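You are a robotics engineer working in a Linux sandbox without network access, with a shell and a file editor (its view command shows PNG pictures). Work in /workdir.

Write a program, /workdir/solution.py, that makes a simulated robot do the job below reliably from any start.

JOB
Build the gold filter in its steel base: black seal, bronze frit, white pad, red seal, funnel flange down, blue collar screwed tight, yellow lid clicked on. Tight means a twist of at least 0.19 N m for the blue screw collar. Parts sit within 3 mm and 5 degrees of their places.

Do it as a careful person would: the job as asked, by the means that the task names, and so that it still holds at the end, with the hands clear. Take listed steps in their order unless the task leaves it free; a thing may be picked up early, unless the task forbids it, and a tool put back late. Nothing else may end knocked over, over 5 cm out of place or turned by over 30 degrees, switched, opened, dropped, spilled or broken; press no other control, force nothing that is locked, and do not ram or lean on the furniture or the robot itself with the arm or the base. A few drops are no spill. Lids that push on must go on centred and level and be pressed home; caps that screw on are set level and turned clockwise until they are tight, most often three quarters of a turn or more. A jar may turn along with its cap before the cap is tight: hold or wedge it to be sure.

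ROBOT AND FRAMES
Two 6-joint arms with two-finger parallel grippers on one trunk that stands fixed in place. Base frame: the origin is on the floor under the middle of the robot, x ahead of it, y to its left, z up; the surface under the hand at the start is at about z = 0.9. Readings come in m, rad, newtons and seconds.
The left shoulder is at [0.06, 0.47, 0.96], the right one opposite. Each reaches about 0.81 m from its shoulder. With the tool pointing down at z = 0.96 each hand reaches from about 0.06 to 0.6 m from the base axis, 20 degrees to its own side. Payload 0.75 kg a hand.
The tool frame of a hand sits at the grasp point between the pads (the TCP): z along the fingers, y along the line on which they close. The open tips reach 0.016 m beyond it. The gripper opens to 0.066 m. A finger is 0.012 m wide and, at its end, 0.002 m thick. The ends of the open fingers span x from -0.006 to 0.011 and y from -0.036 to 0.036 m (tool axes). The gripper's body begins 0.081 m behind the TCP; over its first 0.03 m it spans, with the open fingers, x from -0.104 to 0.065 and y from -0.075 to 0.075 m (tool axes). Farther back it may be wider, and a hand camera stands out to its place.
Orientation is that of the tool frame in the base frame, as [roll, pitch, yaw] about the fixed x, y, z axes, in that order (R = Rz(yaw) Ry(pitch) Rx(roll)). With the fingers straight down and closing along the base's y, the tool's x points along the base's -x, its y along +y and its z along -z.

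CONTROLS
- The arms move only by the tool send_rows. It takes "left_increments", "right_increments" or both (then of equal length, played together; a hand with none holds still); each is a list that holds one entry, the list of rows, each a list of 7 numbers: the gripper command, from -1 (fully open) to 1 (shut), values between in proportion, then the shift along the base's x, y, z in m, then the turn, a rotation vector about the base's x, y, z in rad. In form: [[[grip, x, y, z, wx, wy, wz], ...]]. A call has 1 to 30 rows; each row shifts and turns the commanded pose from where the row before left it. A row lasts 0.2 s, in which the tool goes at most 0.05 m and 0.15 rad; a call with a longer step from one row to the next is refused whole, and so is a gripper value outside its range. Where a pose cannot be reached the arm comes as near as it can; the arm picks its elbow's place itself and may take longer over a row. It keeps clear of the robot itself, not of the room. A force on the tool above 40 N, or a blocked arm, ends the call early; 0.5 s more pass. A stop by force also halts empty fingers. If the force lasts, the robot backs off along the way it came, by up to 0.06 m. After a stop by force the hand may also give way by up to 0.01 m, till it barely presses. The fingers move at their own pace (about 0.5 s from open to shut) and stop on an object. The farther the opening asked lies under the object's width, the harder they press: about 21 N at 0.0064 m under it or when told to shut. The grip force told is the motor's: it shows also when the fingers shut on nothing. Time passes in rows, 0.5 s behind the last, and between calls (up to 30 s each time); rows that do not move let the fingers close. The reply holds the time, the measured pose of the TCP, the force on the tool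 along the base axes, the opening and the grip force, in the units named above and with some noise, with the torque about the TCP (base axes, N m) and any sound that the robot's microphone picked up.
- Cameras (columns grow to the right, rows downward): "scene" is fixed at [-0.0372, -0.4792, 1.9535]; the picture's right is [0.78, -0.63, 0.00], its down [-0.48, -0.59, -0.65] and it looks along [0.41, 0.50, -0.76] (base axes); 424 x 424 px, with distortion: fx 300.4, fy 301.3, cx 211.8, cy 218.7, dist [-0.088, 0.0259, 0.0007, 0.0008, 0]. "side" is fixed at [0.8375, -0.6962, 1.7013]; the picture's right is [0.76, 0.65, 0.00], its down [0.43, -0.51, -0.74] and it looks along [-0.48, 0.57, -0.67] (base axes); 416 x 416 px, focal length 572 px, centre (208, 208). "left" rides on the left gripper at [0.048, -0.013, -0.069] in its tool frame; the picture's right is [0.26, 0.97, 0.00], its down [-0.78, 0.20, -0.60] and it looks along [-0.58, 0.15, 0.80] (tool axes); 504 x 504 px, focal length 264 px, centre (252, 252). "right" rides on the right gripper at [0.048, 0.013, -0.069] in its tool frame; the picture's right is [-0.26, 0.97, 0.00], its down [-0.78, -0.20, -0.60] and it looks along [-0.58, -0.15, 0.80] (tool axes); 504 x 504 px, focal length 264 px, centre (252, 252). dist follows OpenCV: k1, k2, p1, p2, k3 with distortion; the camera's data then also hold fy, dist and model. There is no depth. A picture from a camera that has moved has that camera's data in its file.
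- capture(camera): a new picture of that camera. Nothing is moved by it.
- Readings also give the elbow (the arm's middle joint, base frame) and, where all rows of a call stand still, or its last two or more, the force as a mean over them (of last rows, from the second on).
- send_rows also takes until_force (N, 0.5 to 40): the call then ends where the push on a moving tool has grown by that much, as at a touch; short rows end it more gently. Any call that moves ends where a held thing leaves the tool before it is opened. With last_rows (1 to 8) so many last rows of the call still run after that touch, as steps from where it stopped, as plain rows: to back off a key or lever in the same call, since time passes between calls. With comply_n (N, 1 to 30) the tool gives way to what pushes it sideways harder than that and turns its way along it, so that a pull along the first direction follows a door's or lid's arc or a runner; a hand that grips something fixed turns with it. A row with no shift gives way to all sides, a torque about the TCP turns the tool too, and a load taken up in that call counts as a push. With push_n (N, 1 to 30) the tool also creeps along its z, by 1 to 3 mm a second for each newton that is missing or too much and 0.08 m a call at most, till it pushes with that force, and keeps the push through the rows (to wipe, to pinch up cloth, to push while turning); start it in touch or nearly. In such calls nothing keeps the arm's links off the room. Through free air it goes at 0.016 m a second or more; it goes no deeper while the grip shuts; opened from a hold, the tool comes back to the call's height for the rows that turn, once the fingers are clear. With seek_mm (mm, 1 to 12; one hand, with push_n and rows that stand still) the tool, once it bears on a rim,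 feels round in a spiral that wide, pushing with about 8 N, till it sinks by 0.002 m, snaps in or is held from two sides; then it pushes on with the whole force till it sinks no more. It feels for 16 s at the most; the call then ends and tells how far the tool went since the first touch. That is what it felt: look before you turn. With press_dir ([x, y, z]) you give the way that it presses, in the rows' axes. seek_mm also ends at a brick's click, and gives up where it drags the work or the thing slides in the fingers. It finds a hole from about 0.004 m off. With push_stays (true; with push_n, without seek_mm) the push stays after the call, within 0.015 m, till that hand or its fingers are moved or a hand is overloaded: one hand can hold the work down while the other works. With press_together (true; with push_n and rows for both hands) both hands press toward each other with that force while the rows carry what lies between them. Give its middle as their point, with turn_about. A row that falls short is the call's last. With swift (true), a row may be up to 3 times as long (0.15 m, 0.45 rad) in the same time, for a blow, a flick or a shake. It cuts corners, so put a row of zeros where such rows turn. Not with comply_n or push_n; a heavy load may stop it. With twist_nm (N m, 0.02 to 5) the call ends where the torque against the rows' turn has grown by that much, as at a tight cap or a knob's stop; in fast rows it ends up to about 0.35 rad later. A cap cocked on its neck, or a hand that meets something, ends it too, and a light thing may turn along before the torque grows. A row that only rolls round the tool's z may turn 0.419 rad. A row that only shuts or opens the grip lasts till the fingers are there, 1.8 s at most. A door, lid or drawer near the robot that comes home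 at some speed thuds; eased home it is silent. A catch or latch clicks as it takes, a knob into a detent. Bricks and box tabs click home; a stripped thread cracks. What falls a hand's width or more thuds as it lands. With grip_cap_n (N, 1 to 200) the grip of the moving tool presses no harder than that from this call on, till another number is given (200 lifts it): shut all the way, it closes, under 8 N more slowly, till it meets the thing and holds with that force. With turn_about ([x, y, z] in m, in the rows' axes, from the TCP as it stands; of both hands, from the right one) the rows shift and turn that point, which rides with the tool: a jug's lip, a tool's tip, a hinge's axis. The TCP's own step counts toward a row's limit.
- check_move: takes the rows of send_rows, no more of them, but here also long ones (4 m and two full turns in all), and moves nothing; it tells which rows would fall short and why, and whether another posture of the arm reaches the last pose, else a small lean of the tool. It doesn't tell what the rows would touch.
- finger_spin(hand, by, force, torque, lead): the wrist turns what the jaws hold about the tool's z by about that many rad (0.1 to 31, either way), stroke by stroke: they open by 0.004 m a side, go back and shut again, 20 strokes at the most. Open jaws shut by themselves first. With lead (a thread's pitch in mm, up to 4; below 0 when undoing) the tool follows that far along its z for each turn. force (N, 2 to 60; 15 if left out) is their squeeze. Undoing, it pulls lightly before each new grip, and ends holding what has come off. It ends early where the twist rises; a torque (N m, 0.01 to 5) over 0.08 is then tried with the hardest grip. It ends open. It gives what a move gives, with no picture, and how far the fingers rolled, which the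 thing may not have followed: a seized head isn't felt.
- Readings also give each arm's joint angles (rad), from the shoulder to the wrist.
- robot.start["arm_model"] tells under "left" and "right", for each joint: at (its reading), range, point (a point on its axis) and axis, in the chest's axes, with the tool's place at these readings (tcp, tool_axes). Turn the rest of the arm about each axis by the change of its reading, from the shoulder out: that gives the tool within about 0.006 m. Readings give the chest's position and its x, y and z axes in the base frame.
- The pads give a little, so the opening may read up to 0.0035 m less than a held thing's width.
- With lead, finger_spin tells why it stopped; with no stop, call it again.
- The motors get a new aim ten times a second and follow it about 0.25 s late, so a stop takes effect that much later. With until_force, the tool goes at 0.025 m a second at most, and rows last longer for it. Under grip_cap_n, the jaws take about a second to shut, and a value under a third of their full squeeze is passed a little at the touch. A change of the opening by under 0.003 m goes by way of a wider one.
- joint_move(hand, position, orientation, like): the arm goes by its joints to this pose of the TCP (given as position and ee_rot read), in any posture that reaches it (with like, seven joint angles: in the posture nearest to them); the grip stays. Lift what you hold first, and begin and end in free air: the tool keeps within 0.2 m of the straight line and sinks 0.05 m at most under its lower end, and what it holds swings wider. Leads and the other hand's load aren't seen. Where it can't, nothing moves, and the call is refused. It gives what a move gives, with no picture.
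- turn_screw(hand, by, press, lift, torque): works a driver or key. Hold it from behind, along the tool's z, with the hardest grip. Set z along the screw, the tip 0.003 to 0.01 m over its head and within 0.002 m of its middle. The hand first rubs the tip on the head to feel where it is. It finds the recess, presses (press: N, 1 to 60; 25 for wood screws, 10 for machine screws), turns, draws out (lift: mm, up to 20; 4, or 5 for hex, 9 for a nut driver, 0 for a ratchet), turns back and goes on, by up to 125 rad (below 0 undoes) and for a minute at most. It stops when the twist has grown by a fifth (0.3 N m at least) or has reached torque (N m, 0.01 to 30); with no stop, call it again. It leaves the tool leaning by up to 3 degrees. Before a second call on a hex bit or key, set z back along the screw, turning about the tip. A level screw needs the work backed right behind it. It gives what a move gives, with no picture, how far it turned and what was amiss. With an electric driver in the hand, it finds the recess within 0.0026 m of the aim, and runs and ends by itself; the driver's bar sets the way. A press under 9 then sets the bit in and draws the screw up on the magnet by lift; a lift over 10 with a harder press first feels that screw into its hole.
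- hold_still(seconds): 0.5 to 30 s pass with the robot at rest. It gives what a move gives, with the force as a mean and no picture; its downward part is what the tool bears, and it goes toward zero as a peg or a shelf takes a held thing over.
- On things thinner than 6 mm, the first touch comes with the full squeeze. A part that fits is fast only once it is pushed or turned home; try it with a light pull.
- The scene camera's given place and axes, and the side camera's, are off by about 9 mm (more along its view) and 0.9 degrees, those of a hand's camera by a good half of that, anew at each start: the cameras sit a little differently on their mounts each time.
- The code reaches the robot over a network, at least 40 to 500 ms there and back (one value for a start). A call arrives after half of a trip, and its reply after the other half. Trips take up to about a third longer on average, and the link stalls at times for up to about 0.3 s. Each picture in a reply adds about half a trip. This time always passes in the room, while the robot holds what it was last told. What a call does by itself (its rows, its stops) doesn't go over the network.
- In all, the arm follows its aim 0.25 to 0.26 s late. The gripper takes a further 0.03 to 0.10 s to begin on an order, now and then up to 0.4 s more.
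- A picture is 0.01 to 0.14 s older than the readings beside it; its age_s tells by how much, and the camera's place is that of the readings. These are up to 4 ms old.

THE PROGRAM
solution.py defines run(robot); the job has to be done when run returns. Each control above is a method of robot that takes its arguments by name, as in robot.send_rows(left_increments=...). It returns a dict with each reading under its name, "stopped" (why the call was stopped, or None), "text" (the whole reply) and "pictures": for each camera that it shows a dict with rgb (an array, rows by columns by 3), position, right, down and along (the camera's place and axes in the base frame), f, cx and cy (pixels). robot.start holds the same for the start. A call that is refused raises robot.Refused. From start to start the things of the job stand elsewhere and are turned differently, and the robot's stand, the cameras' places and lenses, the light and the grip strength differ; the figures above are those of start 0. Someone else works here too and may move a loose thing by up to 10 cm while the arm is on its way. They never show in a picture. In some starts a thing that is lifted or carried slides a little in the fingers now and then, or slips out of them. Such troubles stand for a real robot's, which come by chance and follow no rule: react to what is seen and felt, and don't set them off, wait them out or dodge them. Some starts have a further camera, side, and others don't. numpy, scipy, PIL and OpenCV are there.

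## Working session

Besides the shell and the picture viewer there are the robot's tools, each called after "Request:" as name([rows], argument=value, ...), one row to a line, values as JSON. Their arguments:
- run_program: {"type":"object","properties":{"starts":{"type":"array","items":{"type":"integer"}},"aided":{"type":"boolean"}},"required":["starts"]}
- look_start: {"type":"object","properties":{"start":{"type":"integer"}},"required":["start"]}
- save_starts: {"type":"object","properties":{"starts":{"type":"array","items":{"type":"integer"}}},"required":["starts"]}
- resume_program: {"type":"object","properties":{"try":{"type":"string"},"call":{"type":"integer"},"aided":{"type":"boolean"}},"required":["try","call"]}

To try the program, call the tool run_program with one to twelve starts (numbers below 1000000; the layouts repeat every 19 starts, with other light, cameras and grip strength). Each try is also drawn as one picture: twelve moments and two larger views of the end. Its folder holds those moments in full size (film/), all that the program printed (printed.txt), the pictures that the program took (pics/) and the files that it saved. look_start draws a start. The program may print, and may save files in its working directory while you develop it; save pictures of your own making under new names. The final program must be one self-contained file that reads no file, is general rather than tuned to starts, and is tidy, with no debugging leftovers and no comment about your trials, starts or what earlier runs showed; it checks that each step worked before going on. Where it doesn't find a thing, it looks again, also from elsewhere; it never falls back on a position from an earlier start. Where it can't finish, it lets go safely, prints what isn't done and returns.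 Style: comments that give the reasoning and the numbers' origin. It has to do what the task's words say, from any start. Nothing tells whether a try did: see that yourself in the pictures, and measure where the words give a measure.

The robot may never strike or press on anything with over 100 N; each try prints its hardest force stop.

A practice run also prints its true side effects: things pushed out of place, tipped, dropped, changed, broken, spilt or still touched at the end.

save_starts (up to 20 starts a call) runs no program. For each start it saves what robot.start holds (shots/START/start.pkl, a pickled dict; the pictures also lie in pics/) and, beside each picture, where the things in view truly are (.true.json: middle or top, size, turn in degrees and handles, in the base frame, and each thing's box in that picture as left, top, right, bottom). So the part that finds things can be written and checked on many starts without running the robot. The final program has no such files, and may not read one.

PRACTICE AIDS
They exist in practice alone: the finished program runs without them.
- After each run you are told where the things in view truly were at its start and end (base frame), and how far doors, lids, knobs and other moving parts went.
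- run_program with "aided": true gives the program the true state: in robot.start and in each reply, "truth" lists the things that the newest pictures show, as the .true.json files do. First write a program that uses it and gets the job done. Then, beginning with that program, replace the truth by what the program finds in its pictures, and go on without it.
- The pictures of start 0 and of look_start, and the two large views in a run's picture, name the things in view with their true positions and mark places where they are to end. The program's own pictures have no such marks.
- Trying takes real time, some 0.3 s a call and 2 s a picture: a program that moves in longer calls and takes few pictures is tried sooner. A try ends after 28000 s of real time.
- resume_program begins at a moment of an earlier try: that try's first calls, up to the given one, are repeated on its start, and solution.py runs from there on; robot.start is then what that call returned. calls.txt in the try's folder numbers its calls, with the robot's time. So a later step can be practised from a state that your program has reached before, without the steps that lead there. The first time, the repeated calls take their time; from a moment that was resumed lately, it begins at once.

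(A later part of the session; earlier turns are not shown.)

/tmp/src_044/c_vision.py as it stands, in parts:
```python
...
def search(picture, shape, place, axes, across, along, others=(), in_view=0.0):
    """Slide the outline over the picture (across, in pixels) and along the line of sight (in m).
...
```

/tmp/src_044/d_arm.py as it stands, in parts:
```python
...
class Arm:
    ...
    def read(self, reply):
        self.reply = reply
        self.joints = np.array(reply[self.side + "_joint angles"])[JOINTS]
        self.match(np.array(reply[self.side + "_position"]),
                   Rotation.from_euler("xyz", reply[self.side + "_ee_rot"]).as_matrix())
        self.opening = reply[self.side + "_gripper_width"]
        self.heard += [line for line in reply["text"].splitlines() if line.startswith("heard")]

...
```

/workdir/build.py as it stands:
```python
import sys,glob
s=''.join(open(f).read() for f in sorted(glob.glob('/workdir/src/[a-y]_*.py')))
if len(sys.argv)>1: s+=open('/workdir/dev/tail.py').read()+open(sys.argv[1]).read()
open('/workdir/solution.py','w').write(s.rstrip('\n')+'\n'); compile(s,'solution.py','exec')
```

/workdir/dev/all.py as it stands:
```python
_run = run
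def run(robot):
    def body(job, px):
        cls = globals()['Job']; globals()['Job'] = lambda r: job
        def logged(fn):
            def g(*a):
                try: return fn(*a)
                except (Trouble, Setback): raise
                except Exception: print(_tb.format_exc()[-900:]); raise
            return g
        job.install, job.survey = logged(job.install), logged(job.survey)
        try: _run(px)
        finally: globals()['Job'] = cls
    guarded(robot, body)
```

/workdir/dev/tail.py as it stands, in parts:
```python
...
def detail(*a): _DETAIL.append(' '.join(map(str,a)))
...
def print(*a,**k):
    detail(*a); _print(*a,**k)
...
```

View /workdir/runs/044_start103/film.png

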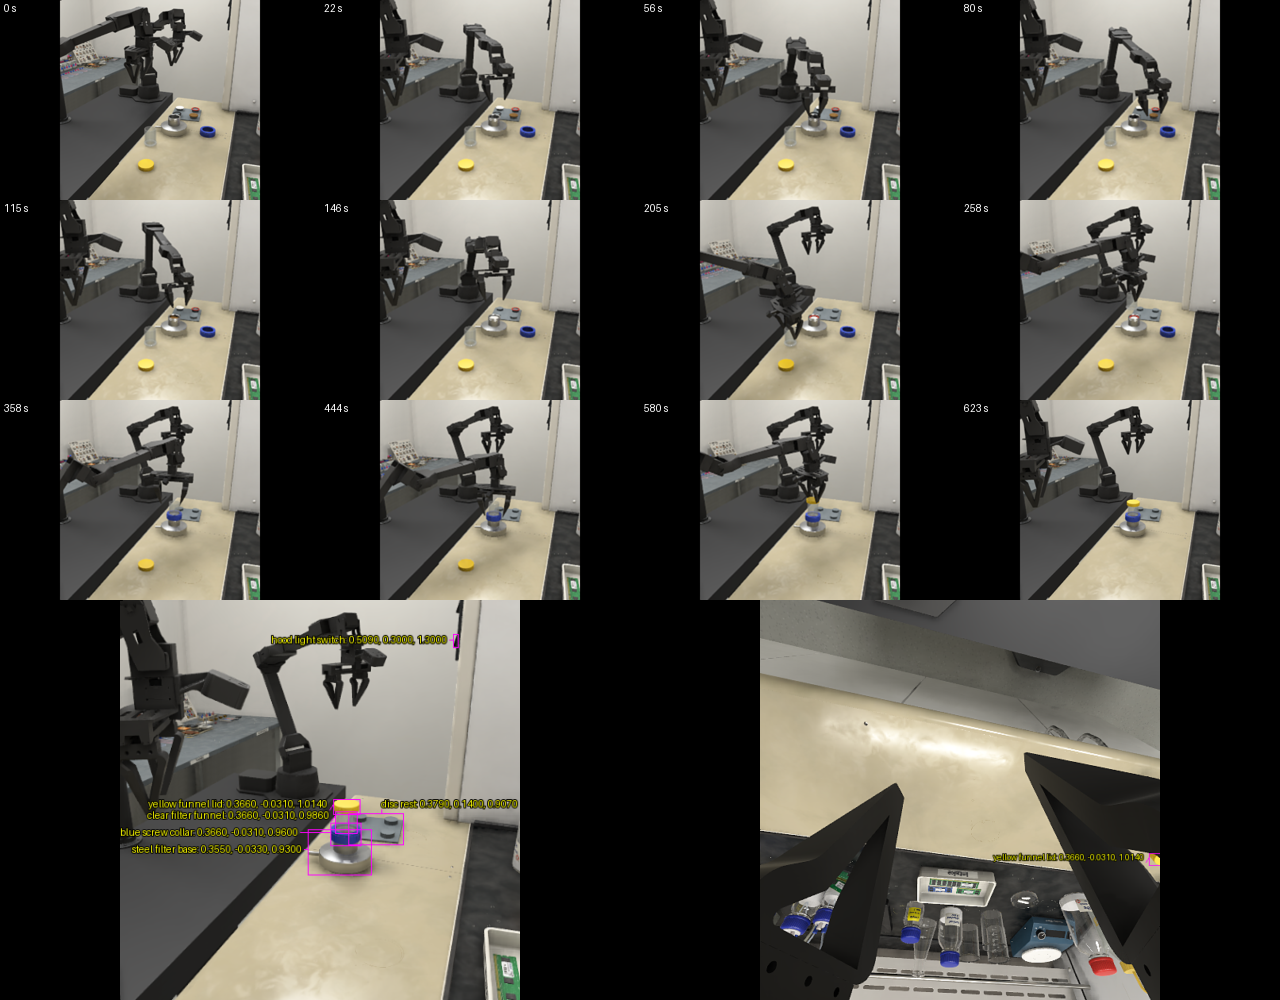

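```bash
cd /workdir && cat tools/show.py dev/rep.py; ls runs/044_start100/pics | grep png | tr '\n' ' '; cat runs/044_start100/pics/0*4_right.json | head -30; cat runs/044_start100/printed.txt
```

```text
"show.py run looks... : overlays of the fits"
exec(open('/workdir/dev/load.py').read())
import argparse
ap=argparse.ArgumentParser(); ap.add_argument('run'); ap.add_argument('looks',nargs='+'); ap.add_argument('-s',type=int,default=480); ap.add_argument('-c',type=int,default=3); ap.add_argument('-f',action='store_true'); ap.add_argument('-n',action='store_true'); ap.add_argument('-o')
a=ap.parse_args(); L=pickle.load(open(glob.glob(f'/workdir/runs/{a.run}*')[0]+'/log.pkl','rb'))['looks']; ims=[]
for w in a.looks:
    for i in (range(int(w.split(':')[0]),min(len(L),int(w.split(':')[1]))) if ':' in w else [int(w)]):
        l=L[i]; F=[f for f in l['fits'] if not a.o or a.o in f['name']]; pts=[f['pixels'] for f in F]; box=None
        if a.f or not pts: box=(252,252,504)
        elif a.n: p=np.vstack(pts); lo=p.min(0)-10; hi=p.max(0)+10; box=(*(lo+hi)/2,max(hi-lo))
        ims.append(draw(cv2.imdecode(l['jpg'],1),[] if a.n else pts,box=box,size=a.s,text=f'L{i} '+' '.join(f"{f['name'][:5]} {f['support']:.2f}" for f in F)))
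mont(ims,min(a.c,len(ims)),'/workdir/view/a.png')
exec(open('/workdir/dev/load.py').read())
exec(open('/workdir/dev/tail.py').read())
def replay(run,i):
    D=pickle.load(open(glob.glob(f'/workdir/runs/{run}*')[0]+'/log.pkl','rb'))
    class R: pass
    r=R(); r.start=D['start']; job=Job(r); l=D['looks'][i]; restore(job,l['state'])
    arm=getattr(job,l['side']); p=Picture(dict(rgb=cv2.imdecode(l['jpg'],1),**l['cam']),l['joints'],l['opening']); job.world.prepare(arm,p); job.arm=arm; job.picture=p
    return job,arm,p,l
def showfit(job,p,l,th,f,size=600,box=None):
    L=Outline(p,th.shape,f.place,f.axes,job.world.others(th))
    off,found=p.nearest_edges(L.pixels,L.normals,1.5,L.signs,th.shape.tint)
    ok=found&(abs(off)<0.9)
    return draw(cv2.imdecode(l['jpg'],1),[L.pixels[~ok],L.pixels[ok]],size=size,box=box,text=f'{th.name} {f.support:.2f} {f.in_view:.2f}')
000_left.png 000_right.png 000_scene.png 000_side.png 005_right.png 011_left.png 015_right.png 018_right.png 023_right.png 032_right.png 034_right.png 038_right.png 041_right.png 044_right.png 052_right.png 056_right.png 058_right.png 061_right.png 063_right.png 069_right.png 073_right.png 076_right.png 079_right.png 083_right.png 087_right.png 089_right.png 091_right.png 094_right.png 099_right.png 102_right.png 105_right.png 108_right.png 114_right.png 119_right.png 122_right.png 125_right.png 127_right.png 131_right.png 140_right.png 144_right.png 146_right.png 150_right.png 152_right.png 154_right.png 161_right.png 168_right.png 171_right.png 174_right.png 177_right.png 179_right.png 181_right.png 186_right.png 189_right.png 191_right.png 193_right.png 198_right.png 200_right.png 204_right.png 207_right.png 209_right.png 216_right.png 220_right.png 222_right.png 224_right.png 227_right.png 232_right.png 234_right.png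 236_right.png 239_right.png 241_right.png 253_right.png 262_right.png 269_right.png 279_right.png 303_right.png 311_right.png 319_right.png 335_right.png 346_right.png 348_right.png 350_right.png 353_right.png 356_right.png 359_right.png 361_right.png 368_right.png 370_right.png 374_right.png 376_right.png 386_right.png {"position": [0.3303, -0.0538, 0.9911], "right": [-0.6864, 0.7263, -0.0372], "down": [0.5521, 0.5536, 0.6234], "along": [0.4734, 0.4074, -0.781], "f": 263.7, "cx": 252.0, "cy": 252.0, "age_s": 0.031}{"position": [0.2747, -0.2266, 1.0538], "right": [-0.5685, 0.82, -0.0671], "down": [0.6059, 0.4724, 0.64], "along": [0.5565, 0.3232, -0.7654], "f": 263.7, "cx": 252.0, "cy": 252.0, "age_s": 0.025}{"position": [0.3256, -0.0011, 0.968], "right": [-0.7464, 0.6652, 0.0199], "down": [0.4, 0.4245, 0.8123], "along": [0.5319, 0.6143, -0.5829], "f": 263.7, "cx": 252.0, "cy": 252.0, "age_s": 0.031}funnel: it is not where it was; trying again
collar: turned by 738 degrees, twist 0.68 N m
```

```bash
cd /workdir && python build.py dev/all.py && echo built
```

```text
built
```

Request:
run_program(starts=[100,102,103,107], aided=true)

```text
start 100: the program ran to its end; ended at 594 s after 383 calls; force stops 0; side effects: none; picture: runs/045_start100/film.png
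truly, at the start (base frame, m): steel filter base middle [0.315, -0.187, 0.93], turned -15.0 degrees; black seal middle [0.364, -0.017, 0.916], turned -92.0 degrees; bronze frit middle [0.436, -0.02, 0.917], turned -92.0 degrees; white filter pad middle [0.366, 0.055, 0.916], turned -92.0 degrees; red seal middle [0.438, 0.052, 0.916], turned -92.0 degrees; clear filter funnel middle [0.339, -0.356, 0.93], turned 140.0 degrees; blue screw collar middle [0.466, -0.164, 0.91], turned -68.0 degrees; yellow funnel lid middle [0.471, -0.274, 0.906], turned -20.0 degrees; disc rest middle [0.401, 0.017, 0.907], turned -92.0 degrees; hood light switch middle [0.459, 0.2, 1.3], turned to 14.0 degrees (shut -14.0, open 14.0); waste bottle cap middle [0.665, -0.035, 1.064], turned -90.0 degrees; waste bottle middle [0.665, -0.035, 0.986], turned -90.0 degrees; wash bottle middle [0.676, 0.075, 1.005], turned -30.0 degrees; memory module middle [0.612, -0.395, 0.905], turned -85.0 degrees; short stir bar middle [0.674, -0.185, 0.908], turned -82.0 degrees
truly, at the end (base frame, m): steel filter base middle [0.318, -0.186, 0.93], turned -16.0 degrees; black seal middle [0.315, -0.196, 0.945], turned -101.0 degrees; bronze frit middle [0.314, -0.196, 0.949], turned -95.0 degrees; white filter pad middle [0.315, -0.195, 0.952], turned -103.0 degrees; red seal middle [0.315, -0.196, 0.955], turned -97.0 degrees; clear filter funnel middle [0.315, -0.196, 0.986], turned 165.0 degrees; blue screw collar middle [0.315, -0.196, 0.96], turned -84.0 degrees; yellow funnel lid middle [0.315, -0.196, 1.014], turned 41.0 degrees; hood light switch middle [0.459, 0.2, 1.3], turned to 14.0 degrees (shut -14.0, open 14.0); memory module middle [0.612, -0.395, 0.905], turned -85.0 degrees
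truly, parts that move: hood light switch turns from -14 (shut) to 14 (open) degrees: 14 at the start, 14 to 14 on the way, 14 at the end; left waste cupboard door turns from 0 (shut) to 108 (open) degrees: 0 at the start, 0 to 0 on the way, 0 at the end
funnel: it does not stand in the well; trying again
collar: turned by 745 degrees, twist 0.37 N m
lid: it is not where it was; trying again
cpu 26

start 102: the program ran to its end; ended at 819 s after 503 calls; force stops 0; side effects: none; picture: runs/045_start102/film.png
truly, at the start (base frame, m): steel filter base middle [0.437, -0.065, 0.93], turned 113.0 degrees; black seal middle [0.388, 0.127, 0.916], turned -88.0 degrees; bronze frit middle [0.46, 0.129, 0.917], turned -88.0 degrees; white filter pad middle [0.386, 0.199, 0.916], turned -88.0 degrees; red seal middle [0.458, 0.201, 0.916], turned -88.0 degrees; clear filter funnel middle [0.546, 0.146, 0.93], turned -91.0 degrees; blue screw collar middle [0.517, -0.246, 0.91], turned 58.0 degrees; yellow funnel lid middle [0.528, 0.055, 0.906], turned 75.0 degrees; disc rest middle [0.423, 0.164, 0.907], turned -88.0 degrees
truly, at the end (base frame, m): steel filter base middle [0.437, -0.067, 0.93], turned 110.0 degrees; white filter pad middle [0.448, -0.064, 0.952], turned -106.0 degrees; red seal middle [0.447, -0.064, 0.955], turned -111.0 degrees; clear filter funnel middle [0.448, -0.063, 0.986], turned -116.0 degrees; blue screw collar middle [0.447, -0.063, 0.96], turned 64.0 degrees; yellow funnel lid middle [0.448, -0.063, 1.014], turned 64.0 degrees; disc rest middle [0.425, 0.162, 0.907], turned -88.0 degrees
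truly, parts that move: left waste cupboard door turns from 0 (shut) to 108 (open) degrees: 0 at the start, 0 to 0 on the way, 0 at the end
collar: turned by 733 degrees, twist 0.51 N m
cpu 28

start 103: the program ran to its end; ended at 541 s after 338 calls; force stops 0; side effects: none; picture: runs/045_start103/film.png
truly, at the start (base frame, m): steel filter base middle [0.359, -0.029, 0.93], turned 107.0 degrees; black seal middle [0.346, 0.1, 0.916], turned -84.0 degrees; bronze frit middle [0.418, 0.108, 0.917], turned -84.0 degrees; white filter pad middle [0.339, 0.172, 0.916], turned -84.0 degrees; red seal middle [0.41, 0.179, 0.916], turned -84.0 degrees; clear filter funnel middle [0.323, -0.151, 0.93], turned -70.0 degrees; blue screw collar middle [0.497, -0.009, 0.91], turned -102.0 degrees; yellow funnel lid middle [0.36, -0.275, 0.906], turned -141.0 degrees; disc rest middle [0.378, 0.14, 0.907], turned -84.0 degrees; hood light switch middle [0.509, 0.3, 1.3], turned to 14.0 degrees (shut -14.0, open 14.0); waste bottle cap middle [0.715, 0.065, 1.064], turned -90.0 degrees
truly, at the end (base frame, m): steel filter base middle [0.356, -0.033, 0.93], turned 103.0 degrees; bronze frit middle [0.367, -0.031, 0.949], turned -102.0 degrees; white filter pad middle [0.367, -0.03, 0.952], turned -101.0 degrees; red seal middle [0.366, -0.03, 0.955], turned -108.0 degrees; clear filter funnel middle [0.367, -0.03, 0.986], turned -72.0 degrees; blue screw collar middle [0.367, -0.03, 0.96], turned -118.0 degrees; yellow funnel lid middle [0.367, -0.03, 1.014], turned -119.0 degrees; hood light switch middle [0.509, 0.3, 1.3], turned to 14.0 degrees (shut -14.0, open 14.0); disc rest middle [0.378, 0.14, 0.907], turned -84.0 degrees
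truly, parts that move: hood light switch turns from -14 (shut) to 14 (open) degrees: 14 at the start, 14 to 14 on the way, 14 at the end; left waste cupboard door turns from 0 (shut) to 108 (open) degrees: 0 at the start, 0 to 0 on the way, 0 at the end; right waste cupboard door turns from 0 (shut) to 108 (open) degrees: 0 at the start, 0 to 0 on the way, 0 at the end
collar: turned by 720 degrees, twist 0.38 N m
cpu 23

start 107: the program ran to its end; ended at 614 s after 315 calls; force stops 0; side effects: none; picture: runs/045_start107/film.png
truly, at the start (base frame, m): steel filter base middle [0.346, -0.078, 0.93], turned -89.0 degrees; black seal middle [0.286, 0.114, 0.916], turned -121.0 degrees; bronze frit middle [0.347, 0.077, 0.917], turned -121.0 degrees; white filter pad middle [0.324, 0.176, 0.916], turned -121.0 degrees; red seal middle [0.385, 0.138, 0.916], turned -121.0 degrees; clear filter funnel middle [0.467, 0.078, 0.93], turned 81.0 degrees; blue screw collar middle [0.423, -0.202, 0.91], turned 124.0 degrees; yellow funnel lid middle [0.478, -0.109, 0.906], turned -3.0 degrees; disc rest middle [0.336, 0.126, 0.907], turned -121.0 degrees; hood light switch middle [0.459, 0.3, 1.3], turned to 14.0 degrees (shut -14.0, open 14.0); waste bottle cap middle [0.665, 0.065, 1.064], turned -90.0 degrees; waste bottle middle [0.665, 0.065, 0.986], turned -90.0 degrees; memory module middle [0.612, -0.295, 0.905], turned -85.0 degrees
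truly, at the end (base frame, m): steel filter base middle [0.344, -0.079, 0.93], turned -90.0 degrees; black seal middle [0.333, -0.079, 0.945], turned -113.0 degrees; white filter pad middle [0.333, -0.079, 0.952], turned -139.0 degrees; red seal middle [0.334, -0.078, 0.955], turned -141.0 degrees; clear filter funnel middle [0.333, -0.079, 0.986], turned 59.0 degrees; blue screw collar middle [0.333, -0.079, 0.96], turned 140.0 degrees; yellow funnel lid middle [0.333, -0.079, 1.014], turned 11.0 degrees; hood light switch middle [0.459, 0.3, 1.3], turned to 14.0 degrees (shut -14.0, open 14.0); disc rest middle [0.337, 0.125, 0.907], turned -121.0 degrees; memory module middle [0.612, -0.295, 0.905], turned -85.0 degrees
truly, parts that move: hood light switch turns from -14 (shut) to 14 (open) degrees: 14 at the start, 14 to 14 on the way, 14 at the end; left waste cupboard door turns from 0 (shut) to 108 (open) degrees: 0 at the start, 0 to 0 on the way, 0 at the end
collar: turned by 716 degrees, twist 0.39 N m
SLID lid call 298 [-0.9  0.  -0.1] 7
cpu 21
```

```bash
cd /workdir && grep -n "MARK\|trying again\|PLAN\|STROKE" runs/045_start100/detail.txt | cut -c1-170; awk '/MARK .secure funnel. /,/MARK .recover funnel. /' runs/045_start100/detail.txt | cut -c1-220; grep -B12 -A3 "lid: it is not where" runs/045_start100/detail.txt | cut -c1-220
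```

```text
36:MARK 'black seal' call 8 t 17.2 {}
37:PLAN black seal right tilt 4 heading 56
58:MARK 'carry black seal' call 27 t 49.6 {}
67:MARK 'above black seal' call 31 t 55.4 {'heading': np.float64(0.8117119014859322)}
83:MARK 'secure black seal' call 41 t 70.1 {}
87:MARK 'bronze frit' call 43 t 72.2 {}
88:PLAN bronze frit right tilt 16 heading 50
107:MARK 'carry bronze frit' call 60 t 96.1 {}
117:MARK 'above bronze frit' call 65 t 104.2 {'heading': np.float64(0.8121803435812449)}
124:MARK 'secure bronze frit' call 68 t 107.9 {}
128:MARK 'white pad' call 70 t 110.0 {}
129:PLAN white pad right tilt 20 heading 59
147:MARK 'carry white pad' call 86 t 133.2 {}
158:MARK 'above white pad' call 92 t 143.4 {'heading': np.float64(0.8126783720553808)}
170:MARK 'secure white pad' call 98 t 150.8 {}
174:MARK 'red seal' call 100 t 153.0 {}
175:PLAN red seal right tilt 28 heading 54
190:MARK 'carry red seal' call 113 t 171.0 {}
201:MARK 'above red seal' call 119 t 181.4 {'heading': np.float64(0.8130405027018685)}
209:MARK 'secure red seal' call 123 t 186.6 {}
213:MARK 'funnel' call 125 t 188.8 {}
214:PLAN funnel right tilt 0 heading 22
231:MARK 'carry funnel' call 140 t 206.9 {}
240:MARK 'above funnel' call 144 t 212.7 {'heading': np.float64(0.8126444941162773)}
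252:MARK 'secure funnel' call 150 t 220.6 {}
260:funnel: it does not stand in the well; trying again
261:MARK 'recover funnel' call 152 t 222.8 {}
263:PLAN funnel right tilt 0 heading 47
275:MARK 'carry funnel+' call 163 t 234.6 {}
284:MARK 'above funnel+' call 167 t 238.4 {'heading': np.float64(0.8125075502560415)}
296:MARK 'secure funnel+' call 173 t 246.7 {}
304:MARK 'collar' call 175 t 248.8 {}
305:PLAN collar right tilt 0 heading 37
319:MARK 'carry collar' call 187 t 265.1 {}
330:MARK 'above collar' call 191 t 271.4 {'heading': np.float64(0.8119623248460472)}
367:MARK 'secure collar' call 211 t 301.6 {}
391:STROKE 90 []
400:STROKE 180 []
425:STROKE 268 [0.04, 0.06, 0.02, 0.04, 0.04, 0.02, 0.04, 0.05, 0.03, 0.06, 0.07, 0.06, 0.09]
438:STROKE 359 [0.04, 0.06, 0.02, 0.04, 0.04, 0.02, 0.04, 0.05, 0.03, 0.06, 0.07, 0.06, 0.09, 0.0]
451:STROKE 449 [0.04, 0.06, 0.02, 0.04, 0.04, 0.02, 0.04, 0.05, 0.03, 0.06, 0.07, 0.06, 0.09, 0.0]
463:STROKE 538 [0.04, 0.06, 0.02, 0.04, 0.04, 0.02, 0.04, 0.05, 0.03, 0.06, 0.07, 0.06, 0.09, 0.0]
477:STROKE 626 [0.04, 0.06, 0.02, 0.04, 0.04, 0.02, 0.04, 0.05, 0.03, 0.06, 0.07, 0.06, 0.09, 0.0, 0.08]
494:STROKE 712 [0.04, 0.06, 0.02, 0.04, 0.04, 0.02, 0.04, 0.05, 0.03, 0.06, 0.07, 0.06, 0.09, 0.0, 0.08, 0.05, 0.02, 0.03, 0.09, 0.05, 0.02, 0.13]
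510:STROKE 745 [0.04, 0.06, 0.02, 0.04, 0.04, 0.02, 0.04, 0.05, 0.03, 0.06, 0.07, 0.06, 0.09, 0.0, 0.08, 0.05, 0.02, 0.03, 0.09, 0.05, 0.02, 0.13, 0.02, 0.08, 0.34, 0.36,
523:MARK 'lid' call 320 t 501.0 {}
524:PLAN lid right tilt 0 heading 25
530:lid: it is not where it was; trying again
531:MARK 'recover lid' call 324 t 507.0 {}
537:PLAN lid right tilt 0 heading -15
539:PLAN lid right tilt 0 heading -15
541:PLAN lid right tilt 0 heading -15
559:MARK 'carry lid' call 348 t 541.1 {}
572:MARK 'above lid' call 352 t 547.9 {'heading': np.float64(0.8102618782116784)}
607:MARK 'secure lid' call 369 t 573.7 {}
MARK 'secure funnel' call 150 t 220.6 {}
   [151] send_rows r 7  p [0.3211, -0.1978, 1.0525] F [0.6, 1.7, -3.6] Mz 0.03 w 0.0658
  [152] L53 r base        view 1.00 sup 0.91 surp 0.6 [-0.4  0.3 -0.6] [-0.   0.1]  TRUE [0.315, -0.187, 0.93] yaw -15.0 tilt 0
  [152] L53 r funnel      view 1.00 sup 0.84 surp 1.9 [-0.3 -0.4  2.9] [-0.4  0. ] over [ 0.  0. 56.] 0.0 TRUE [ 1.  1. 56.] tilt 0
  [152] L53 r funnel      view 1.00 sup 0.83 surp 0.6 [-0.4 -0.4  3.3] [-0.3 -0. ] over [ 0.  0. 56.] 0.0 TRUE [ 1.  1. 56.] tilt 0
  [152] L53 r funnel      view 1.00 sup 0.84 surp 0.8 [-0.3 -0.4 -0.7] [-0.3 -0.1] over [ 0. -0. 60.] 0.0 TRUE [ 1.  1. 56.] tilt 0
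  [152] L53 r funnel      view 1.00 sup 0.82 surp 0.2 [-0.4 -0.4 -0.7] [-0.4  0. ] over [ 0. -0. 60.] 0.0 TRUE [ 1.  1. 56.] tilt 0
  [152] L53 r funnel      view 1.00 sup 0.84 surp 0.8 [-0.3 -0.4 -0.7] [-0.3 -0.1] over [ 0. -0. 60.] 0.0 TRUE [ 1.  1. 56.] tilt 0
funnel: it does not stand in the well; trying again
MARK 'recover funnel' call 152 t 222.8 {}
  [320] L84 r collar      view 0.45 sup 0.97 surp 0.3 [-0.4 -0.4 -1.2] [ 0.3 -0.1] over [ 0. -0. 54.] 0.0 TRUE [-1.  1. 50.] tilt 0
  [320] L84 r collar      view 0.44 sup 0.99 surp 4.3 [-0.4 -0.5 -6.4] [ 0.4 -0.3] over [ 0. -0. 60.] 0.0 TRUE [-1.  1. 50.] tilt 0
  [320] L84 r collar      view 0.45 sup 0.97 surp 1.2 [-0.4 -0.4 -7.2] [ 0.3 -0.1] over [ 0. -0. 60.] 0.0 TRUE [-1.  1. 50.] tilt 0
  [320] L84 r collar      view 0.45 sup 0.97 surp 1.1 [-0.4 -0.4 -1.2] [ 0.3 -0.1] over [ 0. -0. 54.] 0.0 TRUE [-1.  1. 50.] tilt 0
collar: turned by 745 degrees, twist 0.37 N m
MARK 'lid' call 320 t 501.0 {}
PLAN lid right tilt 0 heading 25
   [321] send_rows r 13  p [0.4784, -0.2759, 0.9875] F [1.6, 0.1, 1.0] Mz 0.01 w 0.0661
  [322] L85 r lid         view 1.00 sup 0.90 surp 0.6 [-0.2  0.9  2.1] [ 0.1 -0.2]  TRUE [0.471, -0.274, 0.906] yaw -20.0 tilt 0
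   [323] send_rows r 4  p [0.4771, -0.2758, 0.9441] F [2.2, 0.4, 1.6] Mz -0.03 w 0.0661
  [324] L86 r lid         view 1.00 sup 0.18 surp 2.4 [-2.5  0.4 -2.2] [-0.1  0.3]  TRUE [0.406, -0.227, 0.906] yaw -20.0 tilt 0
  [324] L86 r lid         view 1.00 sup 0.15 surp 2.0 [ -3.1   3.7 -14.6] [-0.2  1.4]  TRUE [0.406, -0.227, 0.906] yaw -20.0 tilt 0
lid: it is not where it was; trying again
MARK 'recover lid' call 324 t 507.0 {}
   [325] send_rows r 1  p [0.477, -0.2758, 0.9436] F [1.0, 1.2, 1.1] Mz -0.01 w 0.0661
   [326] send_rows r 6  p [0.4784, -0.2743, 1.0688] F [-4.7, -2.8, -2.1] Mz -0.01 w 0.0661
```

```bash
cd /workdir && cat > /tmp/hstat.py <<'E'
import glob,re,numpy as np
pat=re.compile(r'L(\d+) (\w) (\S+(?: \w+)?)\s+view ([\d.]+) sup ([\d.]+) surp ([\d.]+) \[(.*?)\] \[(.*?)\] over \[(.*?)\] ([\d.]+) TRUE \[(.*?)\] tilt (\d+)')
rows={}
for d in sorted(glob.glob('runs/0*/detail.txt')):
    if int(d[5:8])<36: continue
    L=open(d).read().split('\n')
    for i,l in enumerate(L):
        for key,nm in (("MARK 'collar'",'funnel'),("funnel: it does not stand",'funnel'),('collar: turned','collar'),('collar: it is not screwed','collar')):
            if l.startswith(key):
                m=pat.search(L[i-1])
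                if m and m[3].strip()==nm:
                    z=float(m[9].split()[2])+float(m[7].split()[2]); t=float(m[11].split()[2])
                    rows.setdefault(d[5:-11],{}).setdefault(nm,[]).append(round(z-t,1))
for nm in ('funnel','collar'):
    v=np.array([x for r in rows.values() for x in r.get(nm,[])]); print(nm,len(v),v.mean().round(2),v.std().round(2),np.sort(v))
print([(k,r) for k,r in rows.items() if max(max(x) for x in r.values())>2.1])
E
python /tmp/hstat.py; python tools/show.py 045_start100 53 -s 760
```

```text
funnel 47 1.13 0.77 [0.1 0.2 0.2 0.2 0.2 0.2 0.4 0.4 0.4 0.4 0.4 0.5 0.6 0.6 0.7 0.7 0.7 0.7
 0.7 0.7 0.8 0.8 1.  1.  1.1 1.1 1.1 1.2 1.3 1.3 1.3 1.3 1.4 1.4 1.5 1.6
 1.6 1.7 1.9 1.9 2.  2.1 2.3 2.6 2.7 2.7 3.3]
collar 46 1.52 0.77 [0.2 0.4 0.5 0.5 0.6 0.7 0.7 0.7 0.7 0.8 0.8 0.8 0.9 1.  1.  1.  1.1 1.1
 1.2 1.2 1.3 1.4 1.4 1.4 1.4 1.5 1.5 1.6 1.6 1.7 1.8 1.9 2.  2.2 2.2 2.3
 2.4 2.5 2.6 2.6 2.6 2.8 2.8 2.8 2.8 2.8]
[('037_start59', {'funnel': [1.9], 'collar': [2.8]}), ('037_start60', {'funnel': [2.0], 'collar': [2.6]}), ('038_start59', {'funnel': [1.9], 'collar': [2.8]}), ('039_start67', {'funnel': [2.7], 'collar': [2.8]}), ('039_start69', {'funnel': [0.8], 'collar': [2.2]}), ('039_start72', {'funnel': [2.1], 'collar': [2.5]}), ('040_start78', {'funnel': [2.6], 'collar': [2.8]}), ('040_start79', {'funnel': [1.2], 'collar': [2.4]}), ('041_start81', {'funnel': [1.1], 'collar': [2.2]}), ('041_start86', {'funnel': [2.7], 'collar': [2.6]}), ('041_start88', {'funnel': [0.1], 'collar': [2.3]}), ('045_start100', {'funnel': [3.3, 2.3], 'collar': [2.8]}), ('045_start107', {'funnel': [0.2], 'collar': [2.6]})]
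```

View /workdir/view/a.png

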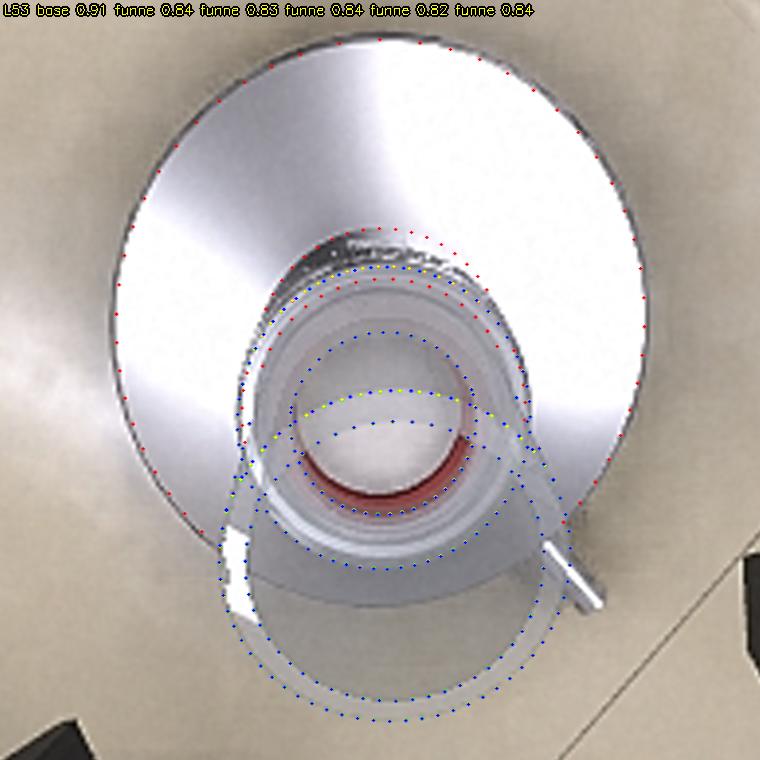

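```bash
cd /workdir && cat > tools/raw.py <<'E'
"raw.py run first last [size cols]: montage of the hand pictures of a run"
import sys,glob,cv2,numpy as np
run,a,b=sys.argv[1],int(sys.argv[2]),int(sys.argv[3]); s=int(sys.argv[4]) if len(sys.argv)>4 else 300; c=int(sys.argv[5]) if len(sys.argv)>5 else 4
F=sorted(glob.glob(f'/workdir/runs/{run}*/pics/*.png'))
F=[f for f in F if a<=int(f.split('/')[-1][:3])<=b]
ims=[]
for f in F:
    im=cv2.resize(cv2.imread(f),(s,s),interpolation=cv2.INTER_AREA); cv2.putText(im,f.split('/')[-1][:-4],(3,14),0,0.5,(0,255,255),1); ims.append(im)
while len(ims)%c: ims.append(np.zeros_like(ims[0]))
cv2.imwrite('/workdir/view/a.png',np.vstack([np.hstack(ims[i:i+c]) for i in range(0,len(ims),c)])); print(len(F))
E
python tools/raw.py 044_start100 154 181 300 4; cp view/a.png view/b.png; ls runs/044_start103/pics | grep png | tr '\n' ' '; echo; ls runs/044_start107/pics | grep png | tr '\n' ' '
```

```text
8
000_left.png 000_right.png 000_scene.png 000_side.png 005_right.png 011_left.png 014_left.png 016_left.png 019_left.png 027_left.png 031_left.png 034_left.png 036_left.png 045_left.png 047_left.png 054_left.png 057_left.png 060_left.png 062_left.png 067_left.png 071_left.png 075_left.png 077_left.png 080_left.png 086_left.png 090_left.png 092_left.png 094_left.png 099_left.png 103_left.png 106_left.png 109_left.png 115_left.png 118_left.png 122_left.png 124_left.png 126_left.png 130_left.png 134_left.png 138_left.png 140_left.png 142_left.png 151_left.png 154_left.png 158_right.png 160_right.png 163_right.png 168_right.png 171_right.png 173_right.png 185_right.png 187_right.png 189_right.png 192_right.png 200_right.png 203_right.png 206_right.png 208_right.png 215_right.png 220_right.png 222_right.png 226_right.png 229_right.png 231_right.png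 237_right.png 239_right.png 242_right.png 245_right.png 247_right.png 249_right.png 252_right.png 256_right.png 258_right.png 260_right.png 265_right.png 270_right.png 272_right.png 276_right.png 279_right.png 282_right.png 290_right.png 305_right.png 314_right.png 331_right.png 340_right.png 351_right.png 361_right.png 378_right.png 389_right.png 392_right.png 394_right.png 397_right.png 400_right.png 403_right.png 405_right.png 407_right.png 412_right.png 416_right.png 419_right.png 421_right.png 423_right.png 425_right.png 429_right.png 431_right.png 441_right.png 
000_left.png 000_right.png 000_scene.png 000_side.png 005_right.png 011_left.png 014_left.png 016_left.png 020_left.png 024_left.png 028_left.png 030_left.png 035_left.png 038_left.png 042_left.png 046_right.png 049_right.png 053_right.png 062_right.png 064_right.png 069_right.png 071_right.png 074_right.png 080_right.png 084_right.png 088_left.png 090_left.png 094_left.png 101_left.png 105_left.png 107_left.png 113_left.png 115_left.png 119_left.png 121_left.png 124_left.png 128_left.png 132_left.png 135_left.png 138_left.png 140_left.png 146_left.png 149_left.png 151_left.png 155_left.png 158_right.png 161_right.png 163_right.png 171_right.png 174_right.png 176_right.png 179_right.png 181_right.png 183_right.png 187_right.png 190_right.png 192_right.png 199_right.png 203_right.png 206_right.png 209_right.png 212_right.png 215_right.png 221_right.png 223_right.png 225_right.png 229_right.png 232_right.png 235_right.png 238_right.png 240_right.png 250_right.png 260_right.png 268_right.png 292_right.png 301_right.png 309_right.png 334_right.png 355_right.png 364_right.png 366_right.png 368_right.png 372_right.png 374_right.png 377_right.png 379_right.png 382_right.png 387_right.png 389_right.png 393_right.png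 395_right.png 405_right.png 
```

View /workdir/view/b.png

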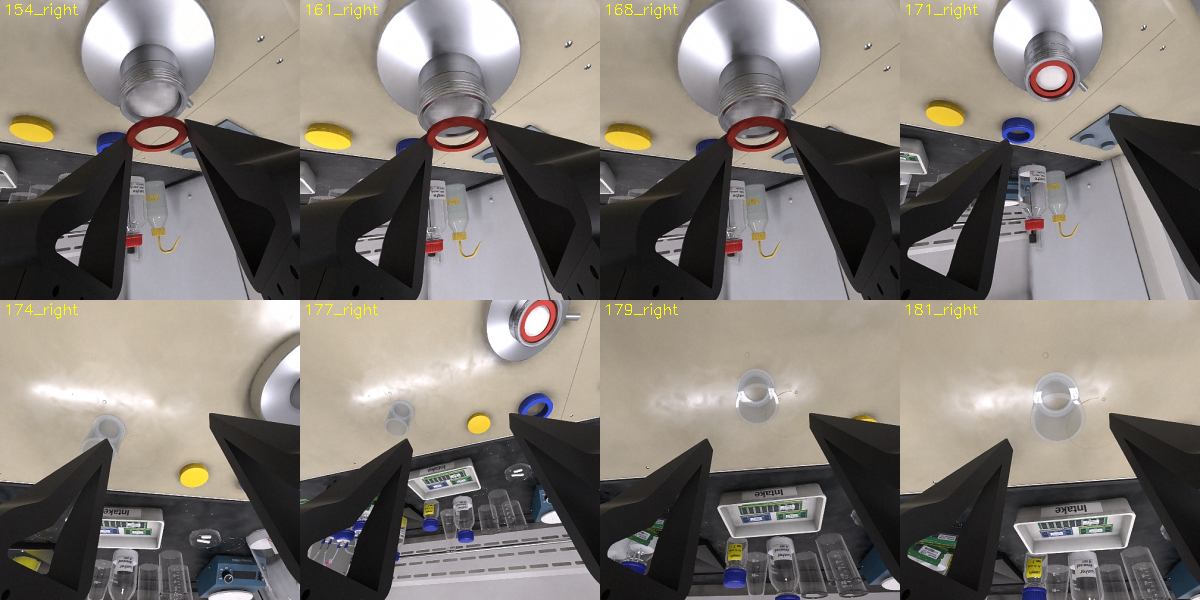

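```bash
cd /workdir && python tools/raw.py 044_start103 158 192 300 5; cp view/a.png view/b.png; python tools/raw.py 044_start107 149 176 300 4
```

```text
10
9
```

View /workdir/view/b.png

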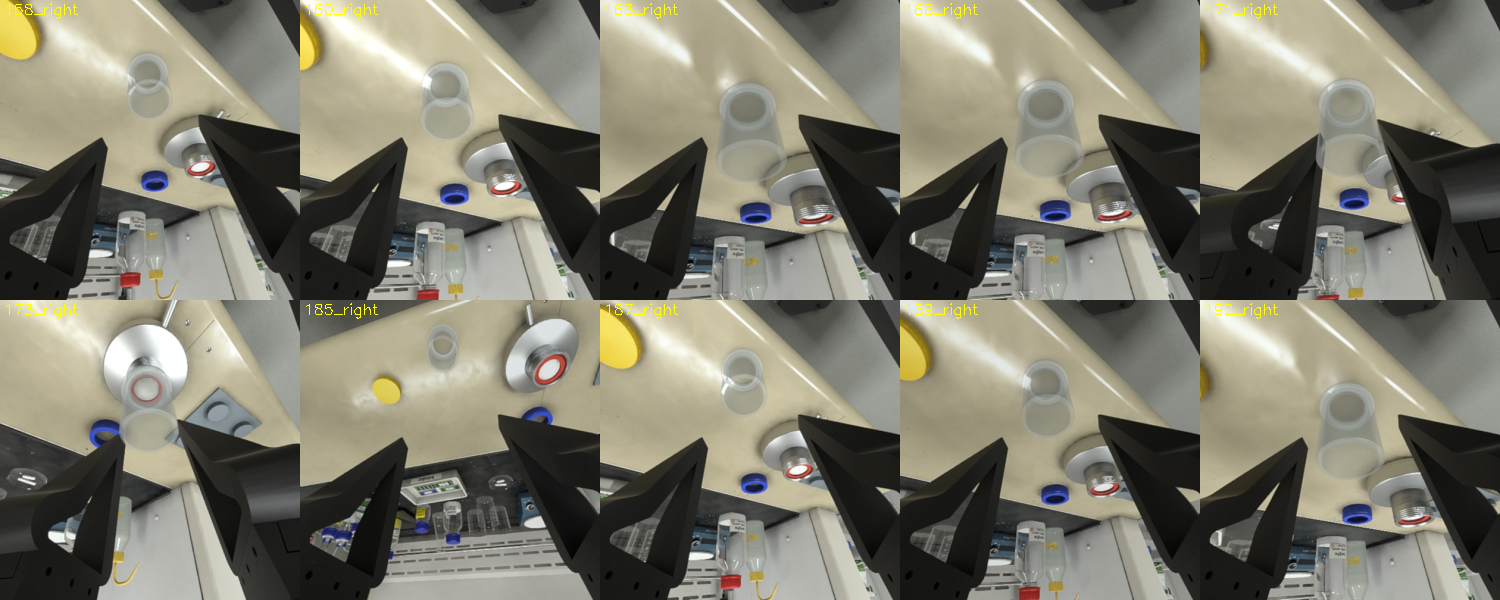

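View /workdir/view/a.png

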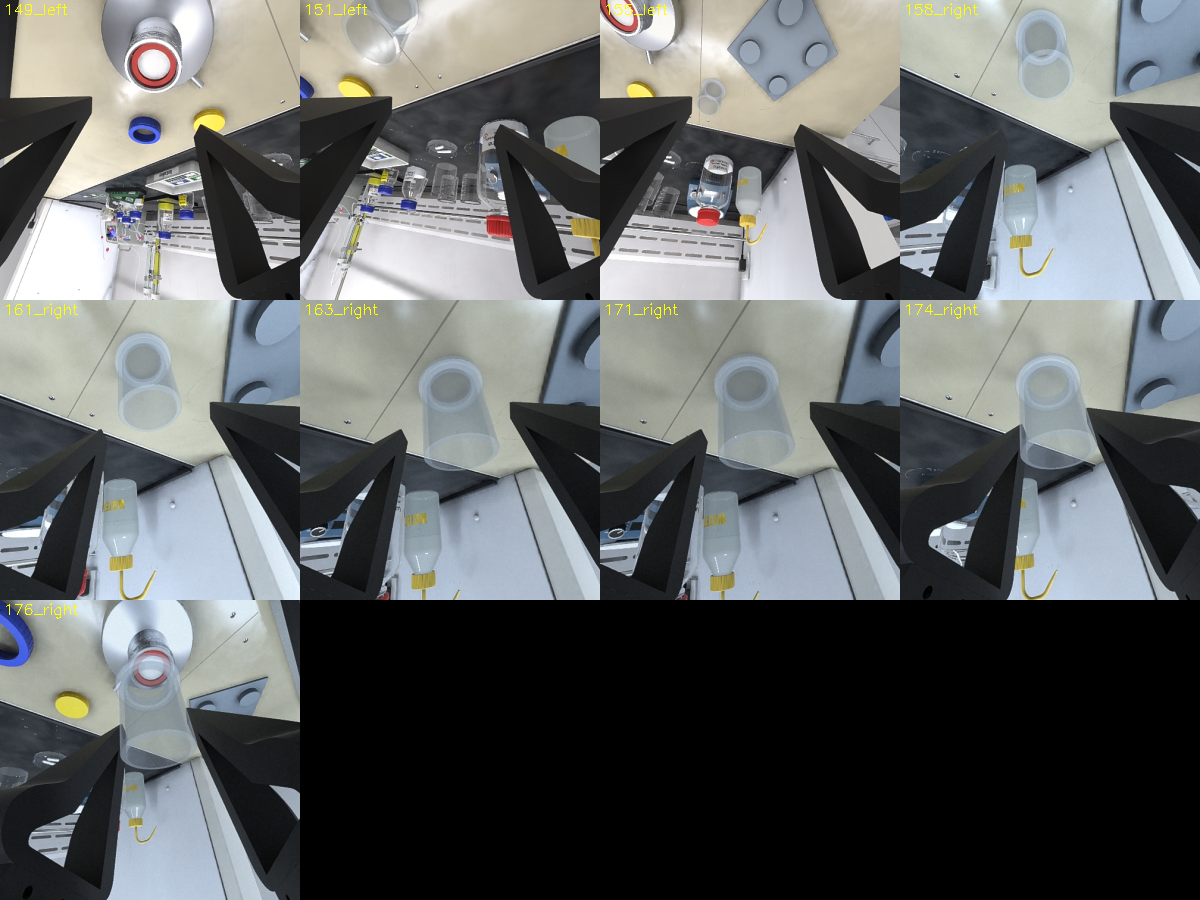

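```bash
cd /workdir && for d in runs/0[3-4]*; do n=${d:5:3}; if [ $((10#$n)) -ge 34 ]; then grep -H "SLID\|trying again\|Stopped" $d/printed.txt | sed 's/runs\///; s/\/printed.txt//; s/; trying again//' | cut -c1-110; fi; done | awk -F: '{k=$1; $1=""; if(k==p) printf " |%s",$0; else printf "\n%s:%s",k,$0; p=k}' | cut -c1-330
```

```text
034_start18: SLID funnel call 38 [ 3.5  0.5 -3.8] 1
035_start39: black seal  it slipped out of the fingers | black seal  it is not in the well | bronze frit  it slipped out of the fingers | bronze frit  it is not in the well | white pad  it slipped out of the fingers | white pad  it is not in the well | red seal  it slipped out of the fingers | red seal  it is not in the well | r
035_start40: black seal  it slipped out of the fingers | black seal  it is not in the well | bronze frit  it is not seen in the fingers | bronze frit  it slipped out of the fingers | bronze frit  it slipped out of the fingers | bronze frit  it is not in the well | white pad  it slipped out of the fingers | white pad  it is not i
035_start41: black seal  it slipped out of the fingers | black seal  it is not in the well | bronze frit  it slipped out of the fingers | white pad  it slipped out of the fingers | white pad  it is not in the well | white pad  it is not where it was | white pad  it is not where it was | white pad  the hand is up against somethin
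035_start42: black seal  it slipped out of the fingers | black seal  the base is not where it was | black seal  it is not in the well | bronze frit  it slipped out of the fingers | bronze frit  it is not in the well | SLID bronze frit call 132 [ 3.9  1.2 -1.7] 1 | bronze frit  it slipped out of the fingers | white pad  it slippe
035_start43: black seal  it slipped out of the fingers | black seal  it is not in the well | bronze frit  it slipped out of the fingers | bronze frit  it is not in the well | SLID bronze frit call 134 [ 3.3  0.9 -3.8] 5 | SLID bronze frit call 138 [-3.8 -0.9  3.1] 9 | white pad  it slipped out of the fingers | white pad  it is n
035_start44: black seal  it slipped out of the fingers | black seal  it is not in the well | bronze frit  it slipped out of the fingers | bronze frit  it is not in the well | bronze frit  it is not where it was | bronze frit  it is not where it was | bronze frit  it is not where it was | bronze frit  it is not where it was | bro
036_start47: SLID black seal call 25 [ 0.4 -0.2 -3.4] 4 | bronze frit  it slipped out of the fingers | bronze frit  the base is not where it was | SLID white pad call 125 [-2.1  0.4  1.7] 2 | SLID red seal call 150 [ 0.4 -0.3 -3.3] 4
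036_start48: funnel  it is not where it was
036_start49: collar  the right arm does not reach [ 0.424 -0.021  0.975] | lid  the hand is up against something
036_start50: lid  it is not where it was
036_start51: SLID white pad call 106 [ 2.   0.4 -1.8] 2 | SLID white pad call 111 [ 2.   0.4 -1.6] 3
036_start54: black seal  it is not seen in the fingers | black seal  it is not seen in the fingers | black seal  it is not seen in the fingers | black seal  it is not seen in the fingers | black seal  it is not seen in the fingers | black seal  it is not seen in the fingers | black seal  it is not seen in the fingers | black sea
037_start54: SLID black seal call 23 [0.2 0.1 2.6] 5 | SLID black seal call 26 [-0.1 -0.1 -2.9] 5 | SLID white pad call 91 [-2.4  0.5  2.1] 3 | lid  it is not where it was
037_start55: SLID collar call 217 [-1.2 -0.1  0.1] 8
037_start57: SLID bronze frit call 74 [ 2.4 -0.   2.8] 5 | SLID collar call 190 [ 1.1  0.  10.1] 1 | SLID lid call 347 [ 0.7 -0.  -0.6] 8
037_start58: lid  it is not where it was
037_start59: SLID collar call 185 [-1.5  0.3 -0.7] 9 | lid  it is not where it was | lid  it is not where it was | lid  it is not where it was | lid  it is not where it was | lid  it is not where it was | lid  it is not where it was | lid  it is not where it was | lid  it is not where it was | Stopped  the lid could not be put i
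037_start60: SLID funnel call 146 [0.9 0.1 3.3] 1 | SLID funnel call 176 [ 2.8  0.3 -2.3] 0 | SLID collar call 229 [-1.5  0.1 -0.1] 8
037_start61: SLID white pad call 99 [ 3.6 -0.9 -4.3] 2 | SLID white pad call 108 [-3.9  0.6  5.1] 2
038_start59: black seal  staged | bronze frit  staged | white pad  staged | red seal  staged | funnel  staged | collar  staged | lid  staged | SLID lid call 519 [-1.2 -0.1 -0.2] 8 | SLID lid call 521 [ 2.   0.1 -0.4] 16
038_start62: black seal  staged | bronze frit  staged | white pad  staged | red seal  staged | red seal  it is not where it was | red seal  it is not where it was | red seal  it is not where it was | red seal  it is not where it was | red seal  it is not where it was | funnel  staged | funnel  it is not on the base | funnel  it 
038_start63: black seal  staged | black seal  the hand is up against something | black seal  the hand is up against something | bronze frit  staged | bronze frit  the hand is up against something | bronze frit  stopped in row 6 (left hand)  the arm was blocked (forearm on something outside); the | bronze frit  the hand is up aga
038_start64: black seal  staged | bronze frit  staged | bronze frit  the left arm does not reach [ 0.448 -0.061  0.981] | white pad  staged | red seal  staged | funnel  staged | collar  staged | lid  staged
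038_start65: black seal  staged | bronze frit  staged | bronze frit  the hand is up against something | bronze frit  it is not where it was | bronze frit  the hand is up against something | white pad  staged | red seal  staged | funnel  staged | funnel  it is not on the base | funnel  it is not on the base | funnel  it is not on
038_start66: black seal  staged | bronze frit  staged | white pad  staged | red seal  staged | funnel  staged | collar  the hand is up against something | collar  staged | lid  staged
039_start67: red seal  it slipped out of the fingers | SLID funnel call 194 [ 2.5 -0.2 -6.1] 1
039_start68: bronze frit  it slipped out of the fingers | SLID lid call 534 [2.1 0.1 4.2] 2
039_start70: lid  the base is not where it was | SLID lid call 360 [ 5.  -0.1  2.5] 4 | SLID lid call 373 [-0.2 -0.  -1.3] 7
039_start71: SLID funnel call 182 [ 5.8  0.4 -3.6] 8 | SLID funnel call 184 [ 3.7 -0.4 -3.1] 6 | SLID funnel call 191 [ 3.   0.3 -1.2] 8 | lid  it sits askew | lid  it sits askew | lid  it is not where it was | lid  it is not where it was | lid  it is not where it was | lid  it is not where it was | lid  it is not where it was |
039_start72: SLID white pad call 100 [ 2.1 -0.   3.7] 3 | lid  the hand is up against something
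039_start73: SLID lid call 426 [ 0.6 -0.  -0.6] 7
039_start74: lid  the hand is up against something
040_start70: lid  it is not where it was
040_start71: SLID collar call 208 [ 1.1 -0.1 -0.2] 7
040_start76: SLID collar call 214 [-1.3 -0.1 -0.2] 9 | SLID lid call 379 [ 1.2 -0.1 -0.2] 11
040_start77: SLID funnel call 149 [ 1.5  0.1 -6.6] 0
040_start78: red seal  the base is not where it was | SLID collar call 194 [-1.   0.2 -0.5] 9
040_start80: SLID funnel call 147 [2.  0.1 3.8] 0
041_start81: SLID collar call 191 [-1.9  0.3 -0.7] 11
041_start82: SLID bronze frit call 64 [ 5.2 -0.4  1.1] 13 | bronze frit  the left arm does not reach [0.416 0.018 0.965] | bronze frit  it slipped out of the fingers
041_start83: bronze frit  it slipped out of the fingers
041_start84: bronze frit  it slipped out of the fingers | bronze frit  the hand is up against something | bronze frit  the hand is up against something | SLID funnel call 172 [1.9 0.8 2.3] 1
041_start85: SLID black seal call 40 [1.6 0.1 2.4] 3 | SLID funnel call 164 [ 2.4 -0.1  2.3] 1
041_start86: SLID collar call 185 [ 0.  -0.1  6.7] 0 | lid  it is not where it was
042_start83: SLID bronze frit call 63 [ 3.7 -0.   5.1] 10 | SLID bronze frit call 65 [1.  0.1 0.6] 18
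043_start47: bronze frit  it slipped out of the fingers
043_start67: black seal  the base is not where it was
043_start84: SLID red seal call 139 [1.  0.  2.6] 1
044_start100: funnel  it is not where it was
044_start102: collar  the right arm does not reach [ 0.448 -0.062  0.988]
044_start103: funnel  it is not seen in the fingers
044_start107: funnel  it is not where it was
045_start100: funnel  it does not stand in the well | lid  it is not where it was
045_start107: SLID lid call 298 [-0.9  0.  -0.1] 7
```

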